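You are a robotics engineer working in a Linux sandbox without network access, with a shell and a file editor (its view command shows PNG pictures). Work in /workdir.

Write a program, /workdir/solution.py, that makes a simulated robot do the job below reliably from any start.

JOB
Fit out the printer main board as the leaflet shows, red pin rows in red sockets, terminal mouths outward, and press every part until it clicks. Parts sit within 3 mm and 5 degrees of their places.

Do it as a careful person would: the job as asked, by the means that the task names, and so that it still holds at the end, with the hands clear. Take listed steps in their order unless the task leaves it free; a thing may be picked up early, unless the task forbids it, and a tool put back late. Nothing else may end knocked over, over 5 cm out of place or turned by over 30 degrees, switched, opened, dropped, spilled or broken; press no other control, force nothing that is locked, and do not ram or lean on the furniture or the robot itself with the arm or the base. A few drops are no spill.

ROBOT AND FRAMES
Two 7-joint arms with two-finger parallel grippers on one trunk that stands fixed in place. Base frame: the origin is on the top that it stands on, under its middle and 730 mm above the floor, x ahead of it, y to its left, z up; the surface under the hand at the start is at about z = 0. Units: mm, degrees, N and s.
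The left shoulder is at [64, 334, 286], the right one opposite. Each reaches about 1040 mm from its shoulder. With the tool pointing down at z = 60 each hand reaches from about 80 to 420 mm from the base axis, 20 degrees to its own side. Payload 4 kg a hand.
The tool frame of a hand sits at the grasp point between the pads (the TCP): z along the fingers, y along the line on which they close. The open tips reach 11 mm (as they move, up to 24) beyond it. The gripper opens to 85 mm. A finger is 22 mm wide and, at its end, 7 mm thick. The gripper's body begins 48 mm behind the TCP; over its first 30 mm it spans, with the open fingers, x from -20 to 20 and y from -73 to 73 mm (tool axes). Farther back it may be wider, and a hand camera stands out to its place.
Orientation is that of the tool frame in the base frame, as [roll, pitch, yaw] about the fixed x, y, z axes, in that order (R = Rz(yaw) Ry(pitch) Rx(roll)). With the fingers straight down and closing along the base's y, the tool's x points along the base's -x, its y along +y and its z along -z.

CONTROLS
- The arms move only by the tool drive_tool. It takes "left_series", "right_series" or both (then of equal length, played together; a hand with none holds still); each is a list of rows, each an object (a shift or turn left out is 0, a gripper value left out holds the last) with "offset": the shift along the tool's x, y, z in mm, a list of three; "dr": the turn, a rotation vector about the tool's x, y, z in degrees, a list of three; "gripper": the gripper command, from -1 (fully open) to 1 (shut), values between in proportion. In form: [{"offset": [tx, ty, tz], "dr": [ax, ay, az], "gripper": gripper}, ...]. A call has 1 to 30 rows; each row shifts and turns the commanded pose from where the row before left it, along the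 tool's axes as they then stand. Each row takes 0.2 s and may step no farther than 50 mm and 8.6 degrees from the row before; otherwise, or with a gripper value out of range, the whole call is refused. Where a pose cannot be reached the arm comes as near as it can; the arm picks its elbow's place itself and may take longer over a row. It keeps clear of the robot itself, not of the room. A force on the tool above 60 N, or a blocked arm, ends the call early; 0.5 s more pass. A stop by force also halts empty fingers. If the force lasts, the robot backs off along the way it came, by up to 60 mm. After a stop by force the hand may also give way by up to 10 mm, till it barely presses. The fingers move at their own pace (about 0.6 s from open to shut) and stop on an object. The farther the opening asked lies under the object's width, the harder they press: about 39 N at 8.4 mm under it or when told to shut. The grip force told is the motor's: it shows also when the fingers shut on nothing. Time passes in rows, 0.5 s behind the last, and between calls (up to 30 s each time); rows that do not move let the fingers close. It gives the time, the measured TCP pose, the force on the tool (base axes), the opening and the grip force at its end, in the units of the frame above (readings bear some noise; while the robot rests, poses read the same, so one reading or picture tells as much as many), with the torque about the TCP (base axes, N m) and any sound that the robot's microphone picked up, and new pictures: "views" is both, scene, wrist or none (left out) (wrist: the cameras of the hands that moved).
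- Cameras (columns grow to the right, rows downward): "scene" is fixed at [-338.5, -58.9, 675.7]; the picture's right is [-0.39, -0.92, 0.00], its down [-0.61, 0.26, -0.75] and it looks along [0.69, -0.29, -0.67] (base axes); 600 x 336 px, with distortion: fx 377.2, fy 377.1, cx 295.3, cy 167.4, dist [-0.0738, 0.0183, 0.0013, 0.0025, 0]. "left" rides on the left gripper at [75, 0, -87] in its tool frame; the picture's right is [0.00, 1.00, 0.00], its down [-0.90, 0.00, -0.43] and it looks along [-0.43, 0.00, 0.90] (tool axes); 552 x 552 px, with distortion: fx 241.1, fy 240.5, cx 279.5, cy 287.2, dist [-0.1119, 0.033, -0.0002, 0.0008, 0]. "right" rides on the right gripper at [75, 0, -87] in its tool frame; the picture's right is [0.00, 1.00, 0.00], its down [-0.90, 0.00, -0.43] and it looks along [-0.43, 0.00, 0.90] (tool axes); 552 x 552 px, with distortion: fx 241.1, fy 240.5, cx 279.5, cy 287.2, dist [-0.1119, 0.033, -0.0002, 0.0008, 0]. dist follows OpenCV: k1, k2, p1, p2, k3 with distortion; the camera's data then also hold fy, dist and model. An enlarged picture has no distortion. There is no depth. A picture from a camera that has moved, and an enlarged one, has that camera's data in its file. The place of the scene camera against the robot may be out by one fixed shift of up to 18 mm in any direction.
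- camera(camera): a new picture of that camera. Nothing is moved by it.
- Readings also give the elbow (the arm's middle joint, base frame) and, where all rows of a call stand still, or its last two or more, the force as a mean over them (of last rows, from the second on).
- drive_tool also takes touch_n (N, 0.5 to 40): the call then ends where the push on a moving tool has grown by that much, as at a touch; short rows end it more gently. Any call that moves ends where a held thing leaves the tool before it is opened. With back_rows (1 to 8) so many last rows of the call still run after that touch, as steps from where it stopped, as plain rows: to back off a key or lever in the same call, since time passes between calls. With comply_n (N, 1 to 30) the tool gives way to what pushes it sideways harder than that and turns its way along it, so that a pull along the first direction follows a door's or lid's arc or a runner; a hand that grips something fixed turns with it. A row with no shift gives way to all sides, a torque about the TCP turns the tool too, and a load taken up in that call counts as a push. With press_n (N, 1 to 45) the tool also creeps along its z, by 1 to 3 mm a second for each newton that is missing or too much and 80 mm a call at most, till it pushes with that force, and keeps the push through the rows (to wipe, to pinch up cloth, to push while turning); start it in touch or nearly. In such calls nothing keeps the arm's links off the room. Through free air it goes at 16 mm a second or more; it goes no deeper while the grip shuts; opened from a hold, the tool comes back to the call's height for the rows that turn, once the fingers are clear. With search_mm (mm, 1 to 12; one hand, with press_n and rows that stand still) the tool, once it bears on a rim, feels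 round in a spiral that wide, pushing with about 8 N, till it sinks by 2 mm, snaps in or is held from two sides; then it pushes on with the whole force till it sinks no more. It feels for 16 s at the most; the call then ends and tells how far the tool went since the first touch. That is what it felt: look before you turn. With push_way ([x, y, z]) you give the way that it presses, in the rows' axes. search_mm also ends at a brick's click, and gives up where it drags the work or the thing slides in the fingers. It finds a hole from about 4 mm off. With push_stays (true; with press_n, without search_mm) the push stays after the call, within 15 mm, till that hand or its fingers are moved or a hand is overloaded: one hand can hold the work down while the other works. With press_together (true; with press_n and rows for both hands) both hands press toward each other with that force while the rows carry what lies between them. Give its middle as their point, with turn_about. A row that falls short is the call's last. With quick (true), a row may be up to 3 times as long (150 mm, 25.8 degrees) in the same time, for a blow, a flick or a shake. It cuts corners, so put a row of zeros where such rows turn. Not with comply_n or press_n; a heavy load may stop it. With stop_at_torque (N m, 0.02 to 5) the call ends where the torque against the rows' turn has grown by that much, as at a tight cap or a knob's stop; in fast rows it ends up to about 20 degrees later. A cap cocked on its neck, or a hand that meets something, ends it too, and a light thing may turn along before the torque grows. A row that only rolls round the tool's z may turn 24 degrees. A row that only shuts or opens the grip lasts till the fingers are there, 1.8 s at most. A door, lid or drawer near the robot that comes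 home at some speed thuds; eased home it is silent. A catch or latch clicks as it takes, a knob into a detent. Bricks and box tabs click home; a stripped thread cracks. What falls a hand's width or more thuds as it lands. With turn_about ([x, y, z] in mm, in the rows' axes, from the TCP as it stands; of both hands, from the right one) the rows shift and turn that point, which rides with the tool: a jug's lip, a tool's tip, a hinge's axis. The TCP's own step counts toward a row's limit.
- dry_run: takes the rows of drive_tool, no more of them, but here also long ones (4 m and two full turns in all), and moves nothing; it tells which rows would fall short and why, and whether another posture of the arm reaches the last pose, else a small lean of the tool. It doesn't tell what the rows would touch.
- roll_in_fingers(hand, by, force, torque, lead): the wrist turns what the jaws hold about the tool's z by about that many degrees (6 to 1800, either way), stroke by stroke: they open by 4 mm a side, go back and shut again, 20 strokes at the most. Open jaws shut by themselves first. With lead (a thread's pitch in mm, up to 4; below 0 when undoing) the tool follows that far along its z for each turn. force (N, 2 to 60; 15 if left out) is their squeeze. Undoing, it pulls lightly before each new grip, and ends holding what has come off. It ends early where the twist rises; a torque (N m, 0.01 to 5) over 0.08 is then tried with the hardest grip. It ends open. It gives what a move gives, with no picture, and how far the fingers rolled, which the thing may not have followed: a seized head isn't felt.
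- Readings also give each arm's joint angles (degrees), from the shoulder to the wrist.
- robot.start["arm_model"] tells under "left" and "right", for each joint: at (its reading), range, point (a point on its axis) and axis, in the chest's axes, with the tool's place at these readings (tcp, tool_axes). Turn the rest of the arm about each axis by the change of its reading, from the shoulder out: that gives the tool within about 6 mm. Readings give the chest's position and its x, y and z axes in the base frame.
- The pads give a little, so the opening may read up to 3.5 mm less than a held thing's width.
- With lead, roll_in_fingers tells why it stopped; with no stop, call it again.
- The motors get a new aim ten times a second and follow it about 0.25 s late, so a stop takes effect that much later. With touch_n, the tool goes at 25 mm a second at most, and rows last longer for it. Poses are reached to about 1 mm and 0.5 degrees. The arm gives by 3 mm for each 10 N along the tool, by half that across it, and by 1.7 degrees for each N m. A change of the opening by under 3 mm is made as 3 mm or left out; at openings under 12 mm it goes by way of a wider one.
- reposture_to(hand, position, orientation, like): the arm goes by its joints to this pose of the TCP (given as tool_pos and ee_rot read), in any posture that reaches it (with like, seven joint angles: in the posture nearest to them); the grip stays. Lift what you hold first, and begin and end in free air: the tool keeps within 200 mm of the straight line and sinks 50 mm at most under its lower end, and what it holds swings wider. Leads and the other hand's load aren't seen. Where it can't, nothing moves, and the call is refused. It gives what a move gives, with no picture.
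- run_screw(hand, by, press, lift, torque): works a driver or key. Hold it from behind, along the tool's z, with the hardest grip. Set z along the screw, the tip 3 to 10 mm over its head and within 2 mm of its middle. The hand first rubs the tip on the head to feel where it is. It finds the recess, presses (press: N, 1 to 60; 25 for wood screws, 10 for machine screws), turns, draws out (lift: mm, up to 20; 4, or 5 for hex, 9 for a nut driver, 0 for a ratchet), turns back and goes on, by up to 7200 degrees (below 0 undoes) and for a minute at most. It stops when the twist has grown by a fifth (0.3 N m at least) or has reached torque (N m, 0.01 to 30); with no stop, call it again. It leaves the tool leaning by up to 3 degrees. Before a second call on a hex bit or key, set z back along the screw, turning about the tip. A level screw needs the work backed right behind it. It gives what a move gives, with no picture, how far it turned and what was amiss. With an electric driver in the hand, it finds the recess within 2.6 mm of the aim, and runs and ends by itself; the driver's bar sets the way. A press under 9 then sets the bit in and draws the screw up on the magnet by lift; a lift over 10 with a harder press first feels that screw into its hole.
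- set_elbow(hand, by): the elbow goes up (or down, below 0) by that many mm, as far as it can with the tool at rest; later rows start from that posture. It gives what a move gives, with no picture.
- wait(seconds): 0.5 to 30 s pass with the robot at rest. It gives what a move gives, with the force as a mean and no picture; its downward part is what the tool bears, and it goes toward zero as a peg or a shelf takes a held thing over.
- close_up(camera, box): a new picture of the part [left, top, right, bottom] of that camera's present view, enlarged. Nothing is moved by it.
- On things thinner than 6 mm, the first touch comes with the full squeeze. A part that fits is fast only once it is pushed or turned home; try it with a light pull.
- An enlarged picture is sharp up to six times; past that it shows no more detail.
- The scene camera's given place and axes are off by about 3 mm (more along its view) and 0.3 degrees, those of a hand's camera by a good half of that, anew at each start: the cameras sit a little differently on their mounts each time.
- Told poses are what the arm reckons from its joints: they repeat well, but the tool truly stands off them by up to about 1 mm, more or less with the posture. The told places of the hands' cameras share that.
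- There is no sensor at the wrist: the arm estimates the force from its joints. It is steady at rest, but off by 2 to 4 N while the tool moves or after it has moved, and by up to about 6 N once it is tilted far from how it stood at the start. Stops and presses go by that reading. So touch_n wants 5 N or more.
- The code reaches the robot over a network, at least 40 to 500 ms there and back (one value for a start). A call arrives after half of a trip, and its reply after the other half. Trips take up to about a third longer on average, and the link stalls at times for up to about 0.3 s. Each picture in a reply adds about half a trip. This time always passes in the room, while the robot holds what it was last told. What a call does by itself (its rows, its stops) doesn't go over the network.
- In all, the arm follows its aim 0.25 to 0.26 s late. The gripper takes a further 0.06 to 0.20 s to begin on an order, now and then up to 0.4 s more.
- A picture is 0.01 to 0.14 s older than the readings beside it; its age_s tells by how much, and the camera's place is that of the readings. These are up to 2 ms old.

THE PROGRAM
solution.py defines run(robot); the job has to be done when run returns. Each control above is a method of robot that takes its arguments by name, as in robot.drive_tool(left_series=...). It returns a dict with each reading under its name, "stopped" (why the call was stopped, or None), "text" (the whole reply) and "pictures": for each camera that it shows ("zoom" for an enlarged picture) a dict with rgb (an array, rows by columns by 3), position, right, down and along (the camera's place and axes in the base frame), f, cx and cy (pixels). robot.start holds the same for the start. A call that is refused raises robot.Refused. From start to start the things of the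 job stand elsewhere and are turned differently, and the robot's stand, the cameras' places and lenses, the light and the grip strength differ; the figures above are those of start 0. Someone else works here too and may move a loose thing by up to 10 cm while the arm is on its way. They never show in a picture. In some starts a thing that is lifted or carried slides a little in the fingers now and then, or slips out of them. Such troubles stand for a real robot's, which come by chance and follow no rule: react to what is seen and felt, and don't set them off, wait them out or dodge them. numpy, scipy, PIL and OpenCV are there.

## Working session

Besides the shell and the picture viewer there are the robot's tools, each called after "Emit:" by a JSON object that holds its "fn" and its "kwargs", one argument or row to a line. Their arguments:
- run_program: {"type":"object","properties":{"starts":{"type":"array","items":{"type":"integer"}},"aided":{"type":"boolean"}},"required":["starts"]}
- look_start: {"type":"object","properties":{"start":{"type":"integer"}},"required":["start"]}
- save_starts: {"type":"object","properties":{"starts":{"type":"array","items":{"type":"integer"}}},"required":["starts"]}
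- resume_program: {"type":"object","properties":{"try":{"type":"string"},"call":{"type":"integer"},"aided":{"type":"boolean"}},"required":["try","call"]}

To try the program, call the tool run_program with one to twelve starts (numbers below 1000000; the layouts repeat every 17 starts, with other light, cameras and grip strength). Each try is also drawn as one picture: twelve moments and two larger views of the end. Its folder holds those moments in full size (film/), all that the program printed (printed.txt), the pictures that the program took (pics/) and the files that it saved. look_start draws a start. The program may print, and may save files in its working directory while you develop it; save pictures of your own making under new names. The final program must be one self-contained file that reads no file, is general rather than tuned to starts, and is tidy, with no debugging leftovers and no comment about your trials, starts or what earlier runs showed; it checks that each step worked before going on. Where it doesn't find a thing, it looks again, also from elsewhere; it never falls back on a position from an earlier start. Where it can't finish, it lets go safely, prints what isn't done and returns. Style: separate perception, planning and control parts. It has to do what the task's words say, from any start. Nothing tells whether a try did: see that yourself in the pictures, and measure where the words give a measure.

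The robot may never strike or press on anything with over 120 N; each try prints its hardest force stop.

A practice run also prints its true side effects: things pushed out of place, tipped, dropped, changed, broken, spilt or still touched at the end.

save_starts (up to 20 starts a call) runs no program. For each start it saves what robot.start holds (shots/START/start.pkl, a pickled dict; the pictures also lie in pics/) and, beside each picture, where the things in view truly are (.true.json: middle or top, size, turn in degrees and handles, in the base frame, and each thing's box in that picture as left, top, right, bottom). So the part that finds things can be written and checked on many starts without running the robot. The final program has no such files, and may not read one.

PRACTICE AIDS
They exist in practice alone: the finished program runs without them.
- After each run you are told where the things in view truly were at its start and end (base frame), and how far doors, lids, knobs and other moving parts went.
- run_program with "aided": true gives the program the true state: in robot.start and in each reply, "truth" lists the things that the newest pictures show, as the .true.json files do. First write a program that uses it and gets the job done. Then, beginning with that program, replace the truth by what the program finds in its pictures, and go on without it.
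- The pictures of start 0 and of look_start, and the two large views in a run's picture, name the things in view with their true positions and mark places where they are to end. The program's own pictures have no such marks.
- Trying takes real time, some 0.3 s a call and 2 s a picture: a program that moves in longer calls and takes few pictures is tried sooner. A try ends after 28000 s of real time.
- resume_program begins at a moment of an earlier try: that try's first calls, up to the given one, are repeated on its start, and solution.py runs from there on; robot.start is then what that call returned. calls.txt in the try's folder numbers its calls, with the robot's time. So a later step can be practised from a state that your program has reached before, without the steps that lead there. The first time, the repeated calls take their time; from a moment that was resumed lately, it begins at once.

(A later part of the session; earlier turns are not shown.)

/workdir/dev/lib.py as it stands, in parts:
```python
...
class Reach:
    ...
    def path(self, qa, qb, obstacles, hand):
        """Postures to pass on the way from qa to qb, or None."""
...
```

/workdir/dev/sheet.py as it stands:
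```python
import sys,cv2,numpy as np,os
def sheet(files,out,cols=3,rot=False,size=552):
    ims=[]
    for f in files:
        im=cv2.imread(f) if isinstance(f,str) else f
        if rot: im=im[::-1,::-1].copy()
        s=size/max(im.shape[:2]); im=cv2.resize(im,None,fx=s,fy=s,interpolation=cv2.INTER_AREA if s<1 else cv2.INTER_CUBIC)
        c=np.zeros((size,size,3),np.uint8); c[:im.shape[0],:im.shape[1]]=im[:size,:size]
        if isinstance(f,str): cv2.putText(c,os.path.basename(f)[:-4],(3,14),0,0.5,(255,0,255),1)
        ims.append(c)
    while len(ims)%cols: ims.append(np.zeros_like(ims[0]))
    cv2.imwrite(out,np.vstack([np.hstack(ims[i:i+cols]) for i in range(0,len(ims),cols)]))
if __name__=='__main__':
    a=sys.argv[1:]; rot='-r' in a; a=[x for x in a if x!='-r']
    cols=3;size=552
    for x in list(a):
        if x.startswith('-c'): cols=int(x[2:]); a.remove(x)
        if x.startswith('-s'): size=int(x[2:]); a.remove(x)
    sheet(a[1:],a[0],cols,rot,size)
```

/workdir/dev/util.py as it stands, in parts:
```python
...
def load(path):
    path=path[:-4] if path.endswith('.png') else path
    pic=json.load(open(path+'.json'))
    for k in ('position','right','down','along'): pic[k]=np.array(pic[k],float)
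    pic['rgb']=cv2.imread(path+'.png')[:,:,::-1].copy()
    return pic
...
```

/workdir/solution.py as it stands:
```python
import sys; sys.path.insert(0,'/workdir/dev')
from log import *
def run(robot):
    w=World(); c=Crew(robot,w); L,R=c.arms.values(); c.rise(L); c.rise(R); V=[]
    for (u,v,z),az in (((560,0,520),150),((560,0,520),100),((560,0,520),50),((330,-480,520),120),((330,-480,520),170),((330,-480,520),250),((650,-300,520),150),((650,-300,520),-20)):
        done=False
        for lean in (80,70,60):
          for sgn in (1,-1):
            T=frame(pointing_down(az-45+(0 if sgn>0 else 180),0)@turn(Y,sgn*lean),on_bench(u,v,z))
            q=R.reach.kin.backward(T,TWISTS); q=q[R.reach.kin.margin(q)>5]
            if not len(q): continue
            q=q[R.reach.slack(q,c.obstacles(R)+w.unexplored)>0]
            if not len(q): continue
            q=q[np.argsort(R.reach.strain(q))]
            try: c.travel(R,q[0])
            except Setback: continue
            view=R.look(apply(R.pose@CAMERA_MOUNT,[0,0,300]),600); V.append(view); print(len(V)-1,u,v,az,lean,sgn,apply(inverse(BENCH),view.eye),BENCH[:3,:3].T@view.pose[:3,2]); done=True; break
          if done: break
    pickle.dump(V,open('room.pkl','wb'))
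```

```bash
cd /workdir && cat src/50_grips.py dev/t_plan.py dev/st.py dev/log.py dev/ed.py
```

```text
# ======================================================================
# Planning: grips
# ======================================================================

SIDE_GAP = 3.0          # between each pad and the part, on the way in and out


class Grips:
    """The ways in which the pads can take a kind of part.

    For each: the part's pose in the tool frame, the opening in the grip and on the way in, a cost that grows as the
    pads hold less surely, the tool's slant from the part's axis, and a family of grips that differ only by a shift.
    """

    def __init__(self, kind):
        rows = [self.from_side(kind, closing, angle) for closing in (X, Y) for angle in np.arange(-172.5, 181, 7.5)]
        rows = [(frame(turn(Z, roll)) @ holds, *rest) for holds, *rest in rows for roll in (0, 180)]
        self.holds, self.widths, self.openings, self.costs, self.slants = map(np.concatenate, zip(*rows))
        self.families = np.repeat(np.arange(len(rows)), [len(row[0]) for row in rows])
        self.tools = np.linalg.inv(self.holds)

    @staticmethod
    def from_side(kind, closing, angle):
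        """The grips that close along one of the part's axes and come from one direction."""
        across, corners, cell = np.cross(closing, Z), kind.solid.corners(), max(0.5, kind.shape.radius / 80)
        a, z = np.meshgrid(*(np.arange((corners @ way).min() + cell / 2, (corners @ way).max(), cell) for way in (across, Z)))
        cells = a.reshape(-1, 1) * across + z.reshape(-1, 1) * Z
        thickness, firm = (np.max((boxes.distances(cells) == 0) * 2 * (boxes.half @ closing), axis=1)
                           for boxes in (kind.solid, kind.body))
        ahead = turn(closing, angle) @ -Z
        side = np.cross(closing, ahead)
        s, t = cells @ side, cells @ ahead
        first, last = t[thickness > 0].min(), t[thickness > 0].max()
        middles, tips = np.arange(-26, 27, 2.0), np.arange(first + 2, min(last + 2, first + 26), 1.0)

        def under_pad(weights, margin):
            return (weights * (np.abs(s - middles[:, None]) < PAD_HALF_WIDTH + margin)) @ (t[:, None] < tips + margin)

        width, patch, lever = np.zeros((3, len(middles), len(tips)))
        for level in np.unique(thickness[thickness > 0]):
            met, face = under_pad(1.0 * (thickness == level), 1.7) > 0, 1.0 * (firm > level - 0.5)
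            count = under_pad(face, -1)
            width[met], patch[met] = level, count[met] * cell ** 2
            lever[met] = (under_pad(face * (cells @ across), -1) / np.maximum(count, 1))[met]
        i, j = np.nonzero((patch > 5) & (width < FULL_OPENING - 10))
        holds = np.tile(frame(np.stack([side, closing, ahead])), (len(i), 1, 1))
        holds[:, 0, 3], holds[:, 2, 3] = -middles[i], tip_reach(width[i, j]) - tips[j]
        centring = (middles[i] - kind.shape.middle @ side) / PAD_HALF_WIDTH
        costs = 25 / patch[i, j] + (lever[i, j] / 5) ** 2 + 0.5 * centring ** 2
        return holds, width[i, j], np.full(len(i), thickness.max() + 2 * SIDE_GAP), costs, np.full(len(i), abs(angle))

    def hand(self, grip, picking):
        """The room that the hand takes as it closes on the part, or as it lets go of it."""
        return hand_boxes(self.widths[grip], self.openings[grip] if picking else self.widths[grip] + 2 * SIDE_GAP)

    def by_width(self, which):
        """Masks that split some grips into groups of one width, each with one of its grips."""
        widths, first = np.unique(self.widths[which], return_index=True)
        return [(self.widths[which] == width, which[i]) for width, i in zip(widths, first)]

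    def heights(self, which, ups):
        """For some grips and upward ways in the part's frame, how far above the part's origin each box of the hand is."""
        result = np.zeros((len(which), len(hand_boxes(0))))
        for some, grip in self.by_width(which):
            holds, boxes = self.holds[which[some]], self.hand(grip, False)
            up = (holds[:, :3, :3] @ np.broadcast_to(ups, (len(which), 3))[some, :, None])[..., 0]
            result[some] = up @ boxes.middle.T - np.abs(up) @ boxes.half.T - np.sum(up * holds[:, :3, 3], axis=1)[:, None]
        return result

    def crowding(self, which, pose, obstacles, picking, way=Z):
        """For some grips on the part at a pose, a cost for the hand's nearness to things on its way in or out."""
        costs = np.zeros(len(which))
        near = obstacles[obstacles.distances(pose[:3, 3])[0] < 330]
        for group, grip in self.by_width(which):
            boxes = self.hand(grip, picking)
            for height in (0, 12, 30):
                some = np.nonzero(group & np.isfinite(costs))[0]
                room = boxes.at(moved(pose, height * way) @ self.tools[which[some]]).clearances(near, 6)
                costs[some] = np.maximum(costs[some], crowding_cost(room.reshape(len(some), len(boxes))))
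        return costs

    def best_of_families(self, which, costs, count):
        """The places in a selection of grips of the few cheapest ones in each family, the cheapest first."""
        order = np.lexsort((costs, self.families[which]))
        families = self.families[which[order]]
        order = order[(np.arange(len(order)) - np.searchsorted(families, families) < count) & np.isfinite(costs[order])]
        return order[np.argsort(costs[order])]


def lean_cost(uprightness):
    """A cost for the tool's lean, from its cosine."""
    return (np.degrees(np.arccos(np.clip(uprightness, -1, 1))) / 58) ** 6


def crowding_cost(room):
    """From the room that each box of a hand has (pads first), a cost, which is endless if they would touch."""
    pads, rest = room[:, :2].min(axis=1), room[:, 2:].min(axis=1)
    return np.where((pads > 0.3) & (rest > 1.5), 0.8 / np.maximum(pads + 0.5, 0.1) + 2.5 / np.maximum(rest, 0.1), np.inf)


grips_of = functools.cache(Grips)


# ======================================================================
# Planning: transfers
# ======================================================================

class Stop:
    """A tool pose at which a part is taken or left, and the pose and posture above it that it is reached from."""

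    def __init__(self, tool, hover, posture, cost):
        self.tool, self.hover, self.posture, self.cost = tool, hover, posture, cost


class Transfer:
    """One arm takes a part in one grip and leaves it at a goal pose: on a level, or in a seat of a carrier."""

    def __init__(self, arm, part, grip, pick, put, goal, cost, seat=None, carrier=None):
        grips = grips_of(part.kind)
        self.arm, self.part, self.hold, self.width = arm, part, grips.holds[grip], grips.widths[grip]
        self.pick, self.put, self.goal, self.seat, self.carrier = pick, put, goal, seat, carrier
        self.cost = cost + 0.4 * (pick.cost + put.cost)


class Planner:
    """Finds the next transfer that brings a part nearer to its seat."""

    def __init__(self, crew):
        self.crew, self.world = crew, crew.world

    def obstacles(self, *without):
        return sum((arm.reach.base for arm in self.crew.arms.values()), self.world.obstacles(*without))

    def stop(self, arm, T, boxes, *without, way=Z):
        """How an arm, with boxes that ride with its tool, comes to the pose T along a way; None if it can't."""
        obstacles = self.crew.obstacles(arm, *without)
        postures, costs = arm.reach.postures(T, obstacles)
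        if not len(postures):
            return None
        all_round = self.crew.obstacles(arm) + self.world.unexplored
        for height in range(20, 121, 10):
            raised = boxes.at(moved(T, height * way))
            if raised.clearances(obstacles + arm.reach.base, 5).min() < 1.5:
                return None
            if raised.clearances(all_round, 15).min() > TRAVEL_MARGIN + 2:
                break
        else:
            return None
        for q, cost in zip(postures[:4], costs):
            for share in (0.5, 1):
                q = None if q is None else arm.reach.follow(q, moved(T, share * height * way))
            if q is not None and arm.reach.slack(q[None], all_round)[0] > 0:
                return Stop(T, moved(T, height * way), q, cost)
        return None

    def pick_stop(self, arm, part, grip):
        grips = grips_of(part.kind)
        return self.stop(arm, part.pose @ grips.tools[grip], grips.hand(grip, True), part)

    def put_stop(self, arm, part, grip, goal, way=Z):
        grips = grips_of(part.kind)
        boxes = grips.hand(grip, False) + part.kind.solid.at(grips.holds[grip])
        return self.stop(arm, goal @ grips.tools[grip], boxes, part, way=way)

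    def pick_costs(self, part, which, extra):
        """The most promising of some grips for taking a part, with their costs; extra costs are added."""
        grips, up, corners = grips_of(part.kind), part.pose[2, :3], part.solid.corners()
        room = grips.heights(which, up) + part.pose[2, 3]
        room[:, :2] -= self.world.level_under(corners).min()
        costs = grips.costs[which] + extra + lean_cost(-grips.tools[which, :3, 2] @ up)
        few = grips.best_of_families(which, costs + crowding_cost(room), 40)
        costs = costs[few] + grips.crowding(which[few], part.pose, self.obstacles(part), True)
        return which[few][np.isfinite(costs)], costs[np.isfinite(costs)]

    def into_seat(self, part, seat, carrier, most_slant):
        """The best transfer of a part straight into a seat."""
        grips, options = grips_of(part.kind), []
        which = np.nonzero(grips.slants <= most_slant)[0]
        over_rim = grips.heights(which, Z)[:, :2].min(axis=1) - seat.depth
        slants = grips.slants[which]
        which, costs = self.pick_costs(part, which, np.where(over_rim > 0, (3 * slants / most_slant) ** 2 / 2, np.inf))
        for pose in seat.poses:
            goal = carrier.pose @ pose
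            totals = costs + grips.crowding(which, goal, self.obstacles(part), False, goal[:3, 2])
            options += [(totals[i], which[i], goal) for i in grips.best_of_families(which, totals, 1)]
        best = None
        for cost, grip, goal in sorted(options, key=lambda option: option[0]):
            if best and cost > best.cost:
                break
            for arm in self.crew.arms.values():
                put = self.put_stop(arm, part, grip, goal, goal[:3, 2])
                pick = put and self.pick_stop(arm, part, grip)
                if pick:
                    best = cheaper(best, Transfer(arm, part, grip, pick, put, goal, cost, seat, carrier))
        return best

    def free_spots(self, part, arms):
        """Places on the work board to set a part down, where one of some arms takes it with ease, and their costs."""
        board, (length, width, height) = self.world.the(WORK_BOARD), WORK_BOARD_SIZE
        spots = apply(board.pose, [(x, y, height) for x in np.arange(-length / 2 + 30, length / 2 - 29, 20)
                                   for y in np.arange(-width / 2 + 30, width / 2 - 29, 20)])
        others = self.world.solids(part, board) + board.solid[1:]
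        room = others.distances(spots).min(axis=1) - part.kind.shape.radius
        spots, costs = spots[room > 14], 30 / np.minimum(room[room > 14], 45)
        for i, spot in enumerate(spots):
            T = frame(pointing_down(225), spot + 35 * Z)
            strains = [arm.reach.postures(T, self.world.room)[1] for arm in arms]
            costs[i] += min([0.5 * strain[0] for strain in strains if len(strain)], default=np.inf)
            costs[i] += 60 / max(self.world.leaflet.distances(spot + 150 * Z).min() - 60, 1)
        order = np.argsort(costs)[:min(24, np.isfinite(costs).sum())]
        return spots[order], costs[order]

    def onto_level(self, part, rests, next_arms):
        """The best transfer that leaves a part on one of some of its sides, within easy reach of one of some arms."""
        grips, options = grips_of(part.kind), []
        every, corners = np.arange(len(grips.costs)), part.kind.solid.corners()
        for rest, tip in itertools.product(rests, (0, 4, 8)):
            ahead = grips.tools[:, :3, 2]
            ups = unit(rest - np.tan(np.radians(tip)) * unit(ahead - np.outer(ahead @ rest, rest)))
            floor = (ups @ corners.T).min(axis=1)
            room = grips.heights(every, ups) - floor[:, None]
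            room[:, :2] -= 1
            extra = crowding_cost(np.minimum(room, 8)) + lean_cost(-np.sum(ahead * ups, axis=1)) + (tip / 7) ** 2
            which, costs = self.pick_costs(part, every, extra)
            options += [(costs[i], which[i], ups[which[i]]) for i in grips.best_of_families(which, costs, 1)]
        best, (spots, spot_costs) = None, self.free_spots(part, next_arms)
        for cost, grip, up in sorted(options, key=lambda option: option[0]):
            if not len(spots) or best and cost + spot_costs[0] + 1 > best.cost:
                break
            picks = [(arm, self.pick_stop(arm, part, grip)) for arm in self.crew.arms.values()]
            picks = [(arm, pick) for arm, pick in picks if pick]
            if not picks:
                continue
            goals = np.array([frame(turn(Z, yaw) @ aligning(up, Z)) for yaw in range(0, 360, 20)] * len(spots))
            goals[:, :3, 3] = np.repeat(spots, 18, axis=0) - (corners @ up).min() * Z
            goals[:, :2, 3] -= (goals[:, :3, :3] @ part.kind.shape.middle)[:, :2]
            room = grips.hand(grip, False).at(goals @ grips.tools[grip]).clearances(self.obstacles(part), 12).reshape(len(goals), -1)
            totals = np.repeat(spot_costs, 18) + crowding_cost(room)
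            for arm, pick in picks:
                wrists = apply(inverse(shift(*arm.reach.kin.shoulder)), (goals @ grips.tools[grip] @ shift(z=-arm.reach.kin.hand))[:, :3, 3])
                stretch = ((np.linalg.norm(wrists, axis=1) - 500) / 200) ** 2
                for i in np.argsort(totals + stretch)[:20]:
                    put = np.isfinite(totals[i]) and self.put_stop(arm, part, grip, goals[i])
                    if put:
                        best = cheaper(best, Transfer(arm, part, grip, pick, put, goals[i], cost + totals[i]))
        return best

    def inserters(self, seat, carrier):
        """The arms that reach a seat best."""
        grips, goal = grips_of(seat.kind), carrier.pose @ seat.poses[0]
        which = np.nonzero(grips.slants <= 30)[0]
        which = which[grips.best_of_families(which, grips.costs[which], 1)]
        costs = {arm: min(min(arm.reach.postures(goal @ grips.tools[grip], self.crew.obstacles(arm))[1], default=np.inf)
                          + (grips.slants[grip] / 9) ** 2 for grip in which) for arm in self.crew.arms.values()}
        return [arm for arm, cost in costs.items() if cost < min(costs.values()) + 1]

    def upright(self, part, arms):
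        """The best transfer that stands a part upright where one of some arms can take it."""
        if part.kind not in STAND_SEATS:
            return self.onto_level(part, [Z], arms)
        seat, found = STAND_SEATS[part.kind], None
        for stand in self.world.all(STAND):
            free = self.world.solids(stand, part, self.world.the(WORK_BOARD)).distances(stand.middle + 6 * Z).min() > 8
            T = frame(pointing_down(225, 15), stand.middle + 35 * Z)
            if free and any(len(arm.reach.postures(T, self.world.room)[0]) for arm in arms):
                found = cheaper(found, self.into_seat(part, seat, stand, 90))
        return found

    def onto_side(self, part):
        """The best transfer that lays a part on a side in an open place, from where it can be turned upright."""
        sides = [rest for rest in part.kind.rests if abs(rest[2]) < 0.5]
        return self.onto_level(part, sides, self.crew.arms.values()) if sides else None

    def next_transfer(self, seat, carrier):
        """The transfer to make next for a seat, or None."""
        parts, arms = [part for part in self.world.all(seat.kind) if not part.seat], self.inserters(seat, carrier)
        for plan in (lambda part: self.into_seat(part, seat, carrier, 30), lambda part: self.upright(part, arms), self.onto_side):
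            found = functools.reduce(cheaper, map(plan, parts), None)
            if found:
                return found
        return None


def cheaper(a, b):
    return b if a is None or b and b.cost < a.cost else a
from st import *
from fake import Fake
import time
def truth_world(s):
    "world from the collected close views"
    return pickle.load(open(f'/workdir/dev/worlds/{s}.pkl','rb'))
def lean(T): return np.degrees(np.arccos(min(1,-T[2,2])))*(1 if T[2,0]>0 else -1)
def desc(t):
    g=t.hold; return '%s w%.0f slant %.0f lean %.0f>%.0f %s c%.1f(%.1f,%.1f)'%(t.arm.name[0],t.width,np.degrees(np.arccos(min(1,-g[2,2]))),lean(t.pick.tool),lean(t.put.tool),'seat' if t.seat and t.carrier.kind is not STAND else 'stand' if t.seat else apply(inverse(BENCH),t.goal[:3,3])[:2].round().astype(int),t.cost,t.pick.cost,t.put.cost)
def play(s,w,quiet=False):
    c=Crew(Fake(s),w); p=Planner(c); t00=time.time(); n=0
    for seat in STEPS:
        car=w.the(seat.carrier); out=[]
        for k in range(5):
            t0=time.time(); t=p.next_transfer(seat,car)
            if not t:
                out.append('NONE '+str([(apply(inverse(BENCH),x.middle).round(),round(np.degrees(np.arccos(np.clip(x.pose[2,2],-1,1))))) for x in w.all(seat.kind) if not x.seat])); break
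            n+=1
            out.append(('t%.0f '%np.degrees(np.arccos(np.clip(t.part.pose[2,2],-1,1))))+desc(t)+' %.1fs'%(time.time()-t0))
            if t.seat is seat: t.part.pose=t.goal; t.part.seat=seat; break
            if t.seat: t.part.pose=t.goal@shift(z=-1.1); continue
            up=max((t.goal[:3,:3]@r for r in t.part.kind.rests),key=lambda x:x[2]); m=apply(t.goal,t.part.kind.shape.middle)
            t.part.pose=w.settled(t.part.kind,frame(p=m)@frame(aligning(up,Z))@frame(p=-m)@t.goal)
        if not quiet or out[-1].startswith('NONE') or len(out)>2: print(s,seat.kind.name[:8],' | '.join(out),flush=True)
    print(s,'transfers',n,'time %.0f'%(time.time()-t00),flush=True)
if __name__=='__main__':

    for s in map(int,sys.argv[1:]):
        st,w=state(s); w.things+=[Thing(STAND,w.the(WORK_BOARD).pose@shift(*p,12)) for p in STAND_PLACES]; play(s,w)
from vw import *
KINDS={k.name:k for k in KIT+[BOARD,WORK_BOARD]}
def state(s,run='013'):
    st=pickle.load(open(f'/workdir/runs/{run}_start{s}/state.pkl','rb')); w=World(); w.leaflet=st['leaflet']; w.unexplored=Boxes.spanning([(-900,900,-900,900,0,36)])
    for n,T,vs in st['things']:
        t=Thing(KINDS[n],T); t.views=vs; w.things.append(t)
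    return st,w
"""dev logging helpers"""
import sys; sys.path.insert(0,'/workdir/dev')
import lib
from lib import *
import pickle,time
np.set_printoptions(precision=1,suppress=True,linewidth=170)
NAMES={'stepper driver':'stepper driver','radio module':'radio module','red fuse':'board fuse','yellow fuse':'board fuse','green terminal':'terminal block','orange terminal':'terminal block','fan bridge':'fan bridge','fan':'driver fan','main board':'printer main board','work board':'small work board'}
class Tap:
    def __init__(s,link):
        s.link=link; s.truth=link.robot.start.get('truth') or []; s.n=0; call=link.call
        def call2(c,**k):
            r=call(c,**k); s.n+=1
            if r.get('truth'): s.truth=r['truth']
            return r
        link.call=call2
    def err(s,kind,T):
        m=apply(T,kind.shape.middle); c=[t for t in s.truth if t['name']==NAMES[kind.name]]
        if not c: return 'no truth'
        t=min(c,key=lambda t:np.linalg.norm(m-t['centre']))
        return 'err %s tilt %.0f/%d'%(m-t['centre'],np.degrees(np.arccos(np.clip(T[2,2],-1,1))),t['tilt'])
def bench(p): return apply(inverse(BENCH),p).round()
def sub(f,a,b):
    f='/workdir/src/'+f; s=open(f).read(); assert s.count(a)==1,(f,a[:60],s.count(a)); open(f,'w').write(s.replace(a,b))
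def cut(f,a,b,new):
    """replace from a (incl) up to b (excl; None = end)"""
    f='/workdir/src/'+f; s=open(f).read(); assert s.count(a)==1,(f,a[:60],s.count(a)); i=s.index(a); j=len(s) if b is None else s.index(b,i+1)
    open(f,'w').write(s[:i]+new+s[j:])
```

```bash
cd /workdir && cat src/60_arm.py src/65_crew.py src/70_scout.py; cat dev/vw.py; ls runs shots v pics
```

```text
# ======================================================================
# Control: one arm
# ======================================================================

class Setback(Exception):
    """A step did not go as planned."""


class Arm:
    """Moves one hand and keeps track of what it was told."""

    def __init__(self, link, name):
        self.link, self.name = link, name
        start = link.robot.start
        self.reach = Reach(Kinematics(start["arm_model"][name], np.array(start["chest position"])))
        self.lens = start["pictures"][name]
        self.mount_error = np.eye(4)
        self.offsets = [np.zeros(3)]            # of the tool as its pictures tell it, from the tool as it reads
        self.aim = self.pose
        self.asked_opening = FULL_OPENING
        self.held, self.hold = None, None       # the thing in the fingers, and its pose in the tool frame

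    def body(self):
        """The hand with what it holds, in the tool frame."""
        boxes = hand_boxes(self.opening)
        return boxes + self.held.kind.solid.at(self.hold) if self.held else boxes

    def read(self, key):
        return self.link.readings[f"{self.name}_{key}"]

    @property
    def pose(self):
        R = Rotation.from_euler("xyz", self.read("ee_rot"), degrees=True).as_matrix()
        return frame(R, self.read("tool_pos") + self.offset)

    @property
    def offset(self):
        return np.mean(self.offsets[-8:], axis=0)

    @property
    def posture(self):
        return np.radians(self.read("joint angles"))

    @property
    def opening(self):
        return float(self.read("finger_gap"))

    @property
    def force(self):
        return np.array(self.read("contact_force"), float)

    def drive(self, rows, **options):
        reply = self.link.call("drive_tool", **{f"{self.name}_series": rows}, **options)
        if reply["stopped"]:
            self.aim = self.pose
        return reply

    def slide(self, T, step=20.0, settle=0, **options):
        """Take the tool straight to a pose; gives the reason if it was stopped on the way."""
        count = int(np.ceil(max(distance_between(self.aim, T) / step, angle_between(self.aim, T) / 6, 1)))
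        poses = [blend(self.aim, T, i / count) for i in range(count + 1)]
        rows = []
        for a, b in zip(poses, poses[1:]):
            D = inverse(a) @ b
            rows.append({"offset": D[:3, 3].tolist(),
                         "dr": Rotation.from_matrix(D[:3, :3]).as_rotvec(degrees=True).tolist()})
        rows += [{}] * settle
        for first in range(0, len(rows), 30):
            stopped = self.drive(rows[first:first + 30], **options)["stopped"]
            if stopped:
                return stopped
        self.aim = T
        return None

    def swing(self, q):
        """Go to a posture by the joints."""
        T = self.reach.kin.forward(q)[2][0]
        orientation = Rotation.from_matrix(T[:3, :3]).as_euler("xyz", degrees=True)
        try:
            reply = self.link.call("reposture_to", hand=self.name, position=(T[:3, 3] - self.offset).tolist(),
                                   orientation=orientation.tolist(), like=np.degrees(q).tolist())
        except self.link.robot.Refused as refusal:
            raise Setback(f"the {self.name} arm refused a move: {refusal}")
        self.aim = T
        if reply["stopped"] or distance_between(self.pose, T) > 5:
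            self.aim = self.pose
            raise Setback(f"the {self.name} arm stopped on its way: {reply['stopped']}")

    def set_opening(self, opening):
        self.asked_opening = float(np.clip(opening, 0, FULL_OPENING))
        self.drive([{"gripper": 1 - 2 * self.asked_opening / FULL_OPENING}])

    def look(self, point, radius):
        """An enlarged picture of what lies within a radius of a point."""
        lens = self.lens
        p = apply(inverse(self.pose @ CAMERA_MOUNT @ self.mount_error), point)
        if p[2] < 20:
            raise Setback("the place is behind the camera")
        span = p[:2] / p[2] + np.array([[-1, -1], [1, 1], [-1, 1], [1, -1]]) * radius / p[2]
        r2 = np.minimum(np.sum(span ** 2, axis=1, keepdims=True), 2.5)
        pixels = span * (1 + lens["dist"][0] * r2 + lens["dist"][1] * r2 ** 2) * lens["f"] + (lens["cx"], lens["cy"])
        size = lens["rgb"].shape[0]
        half = np.clip(np.ptp(pixels, axis=0).max() / 2, size / 12, size / 2)
        middle = np.clip((pixels.min(axis=0) + pixels.max(axis=0)) / 2, half, size - half)
        box = np.round(np.concatenate([middle - half, middle + half])).astype(int).tolist()
        picture = self.link.call("close_up", camera=self.name, box=box)["pictures"]["zoom"]
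        view = View(picture["rgb"], picture["f"], picture["cx"], picture["cy"],
                    camera_pose(picture), self.mount_error, self.opening)
        before = self.offset
        self.offsets.append(view.tool[:3, 3] - self.read("tool_pos"))
        self.aim = moved(self.aim, self.offset - before)
        return view


class Link:
    """The connection to the robot, with its newest readings and the sounds it heard."""

    def __init__(self, robot):
        self.robot = robot
        self.readings = dict(robot.start)
        self.heard = []

    def call(self, control, **arguments):
        reply = getattr(self.robot, control)(**arguments)
        self.readings.update(reply)
        self.heard += [line for line in reply["text"].splitlines() if "sound" in line or "heard" in line]
        return reply


# ======================================================================
# Control: the two arms together
# ======================================================================

class Crew:
    """One arm works at a time, while the other one waits out of the way."""

    def __init__(self, robot, world):
        self.link, self.world = Link(robot), world
        self.arms = {name: Arm(self.link, name) for name in HANDS}
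        self.parked = {name: arm.reach.postures(PARKED[name], world.room)[0][0] for name, arm in self.arms.items()}

    def other(self, arm):
        return self.arms[HANDS[1 - HANDS.index(arm.name)]]

    def obstacles(self, arm, *without):
        """What an arm has to keep clear of once the other one is parked."""
        other = self.other(arm)
        return self.world.obstacles(*without) + other.reach.body(self.parked[other.name])

    def is_parked(self, arm):
        return np.abs(arm.posture - self.parked[arm.name]).max() < np.radians(8)

    def park(self, arm):
        if not self.is_parked(arm):
            self.move(arm, self.parked[arm.name])

    def rise(self, arm):
        """From its start, take a hand away from the wall and up above the things on the bench."""
        place = arm.aim[:3, 3]
        inward = 1 - 190 / max(BENCH[:3, 1] @ place, 190)
        for step in (-inward * place * (1, 1, 0), Z * max(SURVEY_HEIGHT - place[2], 0)):
            if step.any():
                arm.slide(moved(arm.aim, step), 30)

    def move(self, arm, posture):
        other = self.other(arm)
        obstacles = self.world.obstacles(arm.held) + self.world.unexplored + other.reach.body(other.posture)
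        way = arm.reach.path(arm.posture, posture, obstacles, arm.body())
        if way is None:
            raise Setback(f"no free way for the {arm.name} arm")
        for q in way:
            arm.swing(q)

    def travel(self, arm, posture):
        self.park(self.other(arm))
        self.move(arm, posture)

    def picture(self, arm, place, radius):
        """A picture of a place from where an arm stands."""
        view, other = arm.look(place, radius), self.other(arm)
        view.arms = view.fingers + arm.reach.limbs(arm.posture) + other.reach.body(other.posture)
        return view

    def look(self, place, radius, distance, earlier=(), arms=None, slant=25):
        """A picture of a place from a viewpoint that adds to the earlier ones."""
        options = []
        for arm in arms or self.arms.values():
            found = viewpoints(arm.reach, arm.posture, place, min(radius / 3, 12), distance,
                               self.obstacles(arm), self.world.unexplored, arm.body(), earlier, slant)
            options += [(cost + 2 * (not self.is_parked(self.other(arm))), arm, q) for cost, q in found[:3]]
        for _, arm, posture in sorted(options, key=lambda option: option[0]):
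            try:
                self.travel(arm, posture)
            except Setback:
                continue
            return self.picture(arm, place, radius)
        raise Setback("no viewpoint on the place")




# ======================================================================
# Control: looking for things
# ======================================================================

class Scout:
    """Takes the cameras round and keeps the world up to date."""

    def __init__(self, crew):
        self.crew, self.world = crew, crew.world

    def from_station(self, hand, station, targets, radius):
        arm = self.crew.arms[hand]
        T = frame(pointing_down(225), on_bench(*station, SURVEY_HEIGHT + 10))
        postures, _ = arm.reach.postures(T, self.crew.obstacles(arm) + self.world.unexplored, arm.posture)
        if not len(postures):
            raise Setback("no posture for a view from above")
        self.crew.travel(arm, postures[0])
        return [self.crew.picture(arm, on_bench(*target), radius) for target in targets]

    def overview(self):
        """Pictures of the whole bench from above, in which the leaflet and the work board are found."""
        views = self.from_station("right", (540, -10), [(540, -40, 10), (330, -40, 10)], 220)
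        pair = [self.from_station("left", station, [(380, 220, 100)], 290)[0] for station in ((360, 100), (250, 70))]
        views += self.from_station("left", (190, -10), [(150, -40, 10), (380, -40, 10)], 220)
        leaflet, agreement = find_leaflet(pair)
        work_board, share = find_work_board(views)
        if agreement < 0.3 or share < 0.2:
            raise Setback("the leaflet or the work board does not show")
        self.world.leaflet = leaflet_boxes(leaflet)
        self.world.things = [thing for thing in self.world.things if thing.kind not in (WORK_BOARD, STAND)]
        self.world.things += [Thing(WORK_BOARD, work_board)]
        self.world.things += [Thing(STAND, work_board @ shift(*place, WORK_BOARD_SIZE[2])) for place in STAND_PLACES]
        return views

    def leads(self, views):
        known = cell_boxes() + self.world.leaflet + self.world.solids(self.world.the(WORK_BOARD)).grown(3)
        return [lead for view in views for lead in find_leads(view, known)]

    def calibrate(self, arm, place):
        """Find the main board near a place, and from it how the arm's camera sits on its mount."""
        views, arm.mount_error = [], np.eye(4)
        for distance, slant in ((220, 25), (260, 35), (190, 40), (220, 10), (200, 30), (240, 20)):
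            views.append(self.crew.look(place, 95, distance, views, [arm], slant))
            if len(views) >= 4:
                error, fit = calibrate(views, recognise(BOARD, views, place).pose)
                if fit.support > 0.33:
                    arm.mount_error = error
                    self.world.put(self.world.the(BOARD) or Thing(BOARD, fit.pose), self.world.settled(BOARD, fit.pose))
                    return
        raise Setback("the main board is not where it seemed to be")

    def begin(self):
        """Get to know the bench and both cameras."""
        for arm in self.crew.arms.values():
            self.crew.rise(arm)
        place = reddest_place(self.leads(self.overview()))
        if place is None:
            raise Setback("the main board does not show")
        self.world.unexplored = Boxes.spanning([(-900, 900, -900, 900, 0, 75)])
        self.calibrate(self.crew.arms["left"], place)
        self.world.unexplored = Boxes.spanning([(-900, 900, -900, 900, 0, LOOSE_THINGS_TOP)])
        self.calibrate(self.crew.arms["right"], self.world.the(BOARD).middle - 10 * Z)

    def examine(self, place, kinds, views=()):
        """Look closely at a place, and note the thing of one of these kinds that is there, if any."""
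        views, large = list(views), BRIDGE in kinds
        while len(views) < 4:
            views.append(self.crew.look(place, 105 if large else 38, 220 if large else 165, views))
            if len(views) < 2:
                continue
            others = self.world.solids(self.world.the(WORK_BOARD))
            best = max((recognise(kind, views, place, others) for kind in kinds), key=lambda sighting: sighting.merit)
            if best.credible and (best.clear or len(views) == 4):
                thing = Thing(best.kind, best.pose)
                thing.views = views
                self.world.put(thing, self.world.settled(best.kind, best.pose))
                return thing
            if best.match < 0.45 or best.support < 0.07 * len(views):
                break
            place = apply(best.pose, best.kind.shape.middle)
        return None

    def follow_leads(self, views):
        """Examine what shows in some views until no part is missing."""
        def kinds_for(lead):
            return [kind for kind in CUES[lead.colour]
                    if kind in self.world.missing() and (kind is BRIDGE) == (lead.colour == ORANGE and lead.area > 900)]

        in_vain = []
        while self.world.missing():
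            leads = [lead for lead in self.leads(views) if kinds_for(lead)
                     and all(old.colour != lead.colour or np.linalg.norm(old.place - lead.place) > 12 for old in in_vain)]
            if not leads:
                return
            lead = min(leads, key=lambda lead: (sum(old.colour == lead.colour for old in in_vain),
                                                list(CUES).index(lead.colour), -lead.strength))
            try:
                found = self.examine(lead.place, kinds_for(lead))
            except Setback:
                found = None
            if not found:
                in_vain.append(lead)
import sys; sys.path.insert(0,'/workdir/dev')
import lib; from lib import *
import pickle
from sheet import sheet
def views(path): return pickle.load(open(path,'rb'))
np.set_printoptions(precision=2,suppress=True,linewidth=170)
def vrect(v,T,z,ar,br,res,grid=10,axes=(0,1,2)):
    a=np.arange(ar[0],ar[1],res);b=np.arange(br[1],br[0],-res)
    aa,bb=np.meshgrid(a,b); P=np.zeros(aa.shape+(3,)); P[...,axes[0]]=aa;P[...,axes[1]]=bb;P[...,axes[2]]=z
    uv=v.project(apply(T,P)).astype(np.float32)
    im=cv2.remap(v.rgb[:,:,::-1].copy(),uv[...,0],uv[...,1],cv2.INTER_CUBIC)
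    im=(255*(im/255.)**0.75).astype(np.uint8)
    if grid:
        o=im.copy()
        for x in np.arange(np.ceil(ar[0]/grid)*grid,ar[1],grid):
            c=int(round((x-ar[0])/res)); cv2.line(o,(c,0),(c,im.shape[0]),(255,0,255),1)
        for y in np.arange(np.ceil(br[0]/grid)*grid,br[1],grid):
            c=int(round((br[1]-y)/res)); cv2.line(o,(0,c),(im.shape[1],c),(255,0,255),1)
        im=cv2.addWeighted(im,0.65,o,0.35,0)
        for x in np.arange(np.ceil(ar[0]/grid)*grid,ar[1],grid):
            cv2.putText(im,'%g'%x,(int((x-ar[0])/res)-8,10),0,0.35,(0,0,255),1)
        for y in np.arange(np.ceil(br[0]/grid)*grid,br[1],grid):
            cv2.putText(im,'%g'%y,(0,int((br[1]-y)/res)+4),0,0.35,(0,0,255),1)
    return im
def tri(obs):
    A=np.zeros((3,3));b=np.zeros(3)
    for v,px in obs:
        d=v.rays(np.array(px,float)); M=np.eye(3)-np.outer(d,d); A+=M;b+=M@v.eye
    P=np.linalg.solve(A,b)
    return P,[np.round(v.project(P)-px,1).tolist() for v,px in obs]
import glob
def data(s):
    V,tr=views(sorted(glob.glob(f'/workdir/runs/01[0-2]_start{s}/views.pkl'))[-1]); D={}
    for t,v in V:
        v.fingers=finger_boxes(v.opening).grown(0.4).at(v.tool); v.arms=v.fingers; D.setdefault(t,[]).append(v)
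    return D,tr
STARTS=[s for s in range(17) if s!=9]
def eul(T): return Rotation.from_matrix(T[:3,:3]).as_euler('xyz',degrees=True)
def show(S,T,v,zoom=2,reach=0.6,found=True,blockers=Boxes()):
    im=cv2.resize((255*(v.rgb[:,:,::-1]/255.)**0.7).astype(np.uint8),None,fx=zoom,fy=zoom,interpolation=cv2.INTER_CUBIC)
    o=Outline(S,T,v,reach,v.fingers+blockers)
    if not len(o.points): return im
    for p,q,w in zip((v.project(apply(T,o.points))+0.5)*zoom-0.5,(o.pixels+0.5)*zoom-0.5,o.weights):
        cv2.circle(im,tuple(np.round(p*16).astype(int)),8,(255,0,255),-1,cv2.LINE_AA,4)
        if found and w>0.25: cv2.circle(im,tuple(np.round(q*16).astype(int)),int(8+8*w),(0,255,255),-1,cv2.LINE_AA,4)
    return im
pics:

runs:
002_start1
003_start0
004_start0
005_start0
005_start11
005_start13
005_start16
005_start6
005_start7
006_start0
007_start0
008_start0
009_start0
010_start13
010_start6
011_start0
011_start1
011_start10
011_start11
011_start12
011_start2
011_start3
011_start4
011_start5
011_start7
011_start8
011_start9
012_start14
012_start15
012_start16
013_start0
013_start13
013_start6
013_start9
014_start13

shots:
0
1
10
11
12
13
14
15
16
2
3
4
5
6
7
8
9

v:
a.png
b.png
o1.txt
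o2.txt
scenes_a.png
scenes_b.png
```

View /workdir/start0/pics/000_left.png

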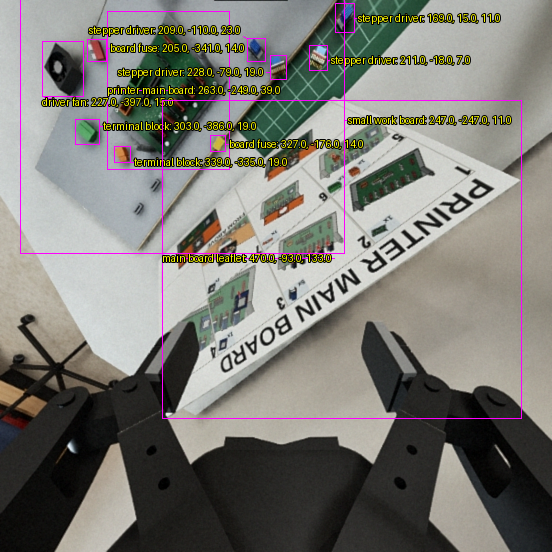

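```bash
cd /workdir && ls runs/013_start0 runs/013_start0/pics | head -30; tail -5 runs/013_start0/calls.txt; python3 -c "
import json
d=json.load(open('shots/0/pics/000_scene.true.json')) if __import__('os').path.exists('shots/0/pics/000_scene.true.json') else None
print(d)
"; ls shots/0 shots/0/pics; cat dev/fake.py
```

```text
runs/013_start0:
calls.txt
film
film.png
pics
printed.txt
solution.py
state.pkl

runs/013_start0/pics:
000_left.json
000_left.png
000_right.json
000_right.png
000_scene.json
000_scene.png
005_zoom.json
005_zoom.png
006_zoom.json
006_zoom.png
010_zoom.json
010_zoom.png
012_zoom.json
012_zoom.png
014_zoom.json
014_zoom.png
015_zoom.json
015_zoom.png
019_zoom.json
019_zoom.png
123 317.5 s reposture_to
124 320.5 s reposture_to
125 320.7 s close_up
126 324.4 s reposture_to
127 324.6 s close_up
{'time_s': 0.0, 'things': [{'name': 'printer main board', 'centre': [263.0, -249.0, 39.0], 'size': [164.0, 108.0, 53.0], 'yaw': -45.0, 'tilt': 0, 'foot_top_z': [12.0, 65.0], 'box': [238, 160, 307, 230]}, {'name': 'stepper driver', 'centre': [228.0, -79.0, 19.0], 'size': [15.0, 20.0, 22.0], 'yaw': -162.0, 'tilt': 104, 'foot_top_z': [9.0, 29.0], 'box': [203, 222, 214, 234]}, {'name': 'stepper driver', 'centre': [211.0, -18.0, 7.0], 'size': [15.0, 20.0, 22.0], 'yaw': -24.0, 'tilt': 104, 'foot_top_z': [-3.0, 17.0], 'box': [178, 240, 189, 251]}, {'name': 'stepper driver', 'centre': [209.0, -110.0, 23.0], 'size': [15.0, 20.0, 22.0], 'yaw': -45.0, 'tilt': 0, 'foot_top_z': [12.0, 34.0], 'box': [218, 224, 229, 236]}, {'name': 'stepper driver', 'centre': [35.0, -202.0, 11.0], 'size': [15.0, 20.0, 22.0], 'yaw': 105.0, 'tilt': 180, 'foot_top_z': [0.0, 22.0], 'box': [286, 277, 298, 289]}, {'name': 'stepper driver', 'centre': [169.0, 15.0, 11.0], 'size': [15.0, 20.0, 22.0],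 'yaw': 43.0, 'tilt': 0, 'foot_top_z': [0.0, 22.0], 'box': [170, 259, 178, 270]}, {'name': 'radio module', 'centre': [105.0, -28.0, 19.0], 'size': [26.0, 34.0, 13.0], 'yaw': -9.0, 'tilt': 0, 'foot_top_z': [12.0, 25.0], 'box': [194, 273, 207, 289]}, {'name': 'board fuse', 'centre': [205.0, -341.0, 14.0], 'size': [19.0, 6.0, 19.0], 'yaw': -173.0, 'tilt': 87, 'foot_top_z': [11.0, 18.0], 'box': [313, 200, 324, 208]}, {'name': 'board fuse', 'centre': [327.0, -176.0, 14.0], 'size': [19.0, 6.0, 19.0], 'yaw': 143.0, 'tilt': 90, 'foot_top_z': [11.0, 17.0], 'box': [232, 186, 242, 192]}, {'name': 'terminal block', 'centre': [303.0, -386.0, 19.0], 'size': [24.0, 13.0, 21.0], 'yaw': 43.0, 'tilt': 90, 'foot_top_z': [12.0, 25.0], 'box': [313, 167, 324, 176]}, {'name': 'terminal block', 'centre': [339.0, -335.0, 19.0], 'size': [14.0, 13.0, 21.0], 'yaw': -79.0, 'tilt': 90, 'foot_top_z': [12.0, 25.0], 'box': [291, 164, 299, 173]}, {'name': 'fan bridge', 'centre': [81.0, -180.0, 26.0], 'size': [164.0, 48.0, 9.0], 'yaw': -45.0, 'tilt': 0, 'foot_top_z': [21.0, 30.0], 'box': [244, 231, 300, 304]}, {'name': 'driver fan', 'centre': [227.0, -397.0, 15.0], 'size': [40.0, 40.0, 14.0], 'yaw': -52.0, 'tilt': 24, 'foot_top_z': [0.0, 31.0]}, {'name': 'main board leaflet', 'centre': [470.0, -93.0, 133.0], 'size': [420.0, 193.0, 265.0], 'yaw': -50.0, 'tilt': 0, 'foot_top_z': [0.0, 265.0], 'box': [98, 41, 265, 235]}, {'name': 'small work board', 'centre': [247.0, -247.0, 11.0], 'size': [520.0, 220.0, 21.0], 'yaw': -45.0, 'tilt': 0, 'foot_top_z': [0.0, 21.0], 'box': [176, 134, 327, 318]}]}
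shots/0:
pics
start.pkl

shots/0/pics:
000_left.json
000_left.png
000_left.true.json
000_right.json
000_right.png
000_right.true.json
000_scene.json
000_scene.png
000_scene.true.json
import sys; sys.path.insert(0,'/workdir/dev')
from lib import *
import pickle,json,glob
class Fake:
    """kinematic stand-in for dry checks"""
    class Refused(Exception): pass
    def __init__(s,n):
        s.start=pickle.load(open(f'/workdir/shots/{n}/start.pkl','rb')); th={}
        for f in glob.glob(f'/workdir/shots/{n}/pics/*.true.json'):
            for t in json.load(open(f))['things']: th[t['name'],tuple(t['centre'])]=t
        s.start['truth']=list(th.values()); s.r={k:v for k,v in s.start.items() if k not in('pictures',)}; s.r.update(stopped=None,text='')
        s.reach={h:Reach(Kinematics(s.start['arm_model'][h],np.array(s.start['chest position']))) for h in HANDS}; s.n=0
    def set(s,h,q):
        T=s.reach[h].kin.forward(q)[2][0]; s.r[h+'_joint angles']=np.degrees(q); s.r[h+'_tool_pos']=T[:3,3]; s.r[h+'_ee_rot']=Rotation.from_matrix(T[:3,:3]).as_euler('xyz',degrees=True)
    def T(s,h): return frame(Rotation.from_euler('xyz',s.r[h+'_ee_rot'],degrees=True).as_matrix(),s.r[h+'_tool_pos'])
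    def reposture_to(s,hand,position,orientation,like): s.n+=1; s.set(hand,np.radians(like)); return dict(s.r)
    def drive_tool(s,**k):
        for h in HANDS:
            for row in k.get(h+'_series',[]):
                if 'gripper' in row: s.r[h+'_finger_gap']=42.5*(1-row['gripper'])
                if 'offset' in row:
                    T=s.T(h)@frame(Rotation.from_rotvec(row['dr'],degrees=True).as_matrix(),row['offset']); s.set(h,s.reach[h].follow(np.radians(s.r[h+'_joint angles']),T))
        return dict(s.r)
    def close_up(s,camera,box):
        C=s.T(camera)@CAMERA_MOUNT
        return {'text':'','pictures':{'zoom':dict(rgb=np.zeros((8,8,3),np.uint8),f=500,cx=4,cy=4,position=C[:3,3],right=C[:3,0],down=C[:3,1],along=C[:3,2])}}
```

```bash
cd /workdir && ls -l --time-style=full-iso runs/013_start0/pics/*zoom.png runs/013_start0/state.pkl runs/013_start0/solution.py | awk '{print $7,$9}' | sed -n '1,3p;50,70p'; cat runs/013_start0/printed.txt | tail -30; cat runs/013_start0/solution.py; nproc; free -g
```

```text
00:00:00.000000000 runs/013_start0/pics/005_zoom.png
00:00:00.000000000 runs/013_start0/pics/006_zoom.png
00:00:00.000000000 runs/013_start0/pics/010_zoom.png
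00:00:00.000000000 runs/013_start0/pics/138_zoom.png
00:00:00.000000000 runs/013_start0/pics/142_zoom.png
00:00:00.000000000 runs/013_start0/pics/144_zoom.png
00:00:00.000000000 runs/013_start0/pics/148_zoom.png
00:00:00.000000000 runs/013_start0/pics/150_zoom.png
00:00:00.000000000 runs/013_start0/pics/153_zoom.png
00:00:00.000000000 runs/013_start0/pics/155_zoom.png
08:32:03.368471754 runs/013_start0/solution.py
08:45:49.406928448 runs/013_start0/state.pkl
  rec 24 main board 4 [346.  31.  16.] m 0.83 s 0.51 True err [-0.1  0.9 -0.9] tilt 0/0
  rec 35 main board 4 [361.  11.  29.] m 0.78 s 0.31 True err [-0.5  0.4 -2.2] tilt 0/0
  rec 50 fan bridge 2 [184. -70.  16.] m 0.94 s 0.82 True err [ 0.5  0.4 -1.1] tilt 0/0
  rec 55 green terminal 2 [70. 53. 16.] m 0.44 s 0.06 True err [-261.8  323.8  -10.6] tilt 106/90
  rec 57 green terminal 3 [62. 47.  8.] m 0.30 s 0.03 True err [-263.5  329.   -11.1] tilt 60/90
  rec 61 stepper driver 2 [73. 64. 16.] m 0.54 s 0.09 True err [-75.  -51.7   5.5] tilt 76/0
  rec 61 radio module 2 [73. 64. 16.] m 0.85 s 0.60 True err [-0.4  0.9 -0.5] tilt 0/0
  rec 65 fan 2 [79. 35. 16.] m 0.60 s 0.14 True err [-132.6  376.2   -3.1] tilt 75/24
  rec 68 fan 3 [81. 52. 12.] m 0.56 s 0.05 True err [-141.1  379.7  -14.1] tilt 82/24
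  rec 71 fan 4 [73. 49.  1.] m 0.56 s 0.07 True err [-138.9  379.8  -11.6] tilt 102/24
  rec 78 stepper driver 2 [108. 132.  16.] m 0.83 s 0.71 True err [-0.   1.3  0.2] tilt 0/0
  rec 82 stepper driver 2 [156. 130.  16.] m 0.90 s 0.72 True err [0.4 0.7 0.4] tilt 104/104
  rec 86 stepper driver 2 [ 182. -118.   16.] m 0.88 s 0.78 True err [-0.4  0.1 -0.9] tilt 179/180
  rec 90 yellow fuse 2 [211. 119.  16.] m 0.16 s 0.11 True err [-90.8 107.3   9.8] tilt 120/90
  rec 94 stepper driver 2 [214. 101.  16.] m 0.81 s 0.60 True err [-0.7  0.3 -0.1] tilt 104/104
  rec 98 stepper driver 2 [217.  76.  16.] m 0.81 s 0.64 True err [-0.2  0.9  0.4] tilt 0/0
  rec 102 yellow fuse 2 [354. 110.  16.] m 0.94 s 0.42 True err [-0.3  1.5  0.3] tilt 89/90
  rec 106 fan 2 [ 440. -117.   16.] m 0.98 s 0.91 True err [0.1 1.3 0.3] tilt 24/24
  rec 110 orange terminal 2 [476.   3.  16.] m 0.98 s 0.66 True err [-0.6  0.7 -0.4] tilt 90/90
  rec 115 green terminal 2 [486. -58.  16.] m 0.97 s 0.66 True err [-0.2  1.   0.3] tilt 90/90
  rec 120 red fuse 2 [383. -87.  16.] m 0.97 s 0.73 True err [-0.2  0.3 -0.8] tilt 86/87
missing [] call 120 309.5 75
import sys; sys.path.insert(0,'/workdir/dev')
from log import *
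def run(robot):
    t0=time.time(); w=World(); c=Crew(robot,w); s=Scout(c); tap=Tap(c.link); keep=[]
    rec=lib.recognise
    def rec2(kind,views,place,others=Boxes()):
        r=rec(kind,views,place,others); keep.append((kind.name,list(views),place,others))
        print('  rec',tap.n,kind.name,len(views),bench(place),'m %.2f s %.2f'%(r.match,r.support),r.clear,tap.err(kind,r.pose)); return r
    lib.recognise=rec2
    s.begin(); ov=s.overview(); s.follow_leads(ov)
    print('missing',[k.name for k in w.missing()],'call',tap.n,c.link.readings['t'],round(time.process_time()))
    st={'things':[(t.kind.name,t.pose,t.views) for t in w.things],'leaflet':w.leaflet,'arms':{h:(a.mount_error,a.offsets) for h,a in c.arms.items()},'start':robot.start,'call':tap.n,'ov':ov}
    sv=[]
    for p in STAND_PLACES[:1]:
        for k in range(3): sv.append(c.look(apply(w.the(WORK_BOARD).pose,(*p,18)),25,140,sv,slant=35))
    st['stand']=sv; st['rec']=keep
    for v in [v for k in keep for v in k[1]]+ov+sv: v.__dict__.pop('smooth',None)
    pickle.dump(st,open('state.pkl','wb'))
2
               total        used        free      shared  buff/cache   available
Mem:               3           0           3           0           0           3
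Swap:              0           0           0
```

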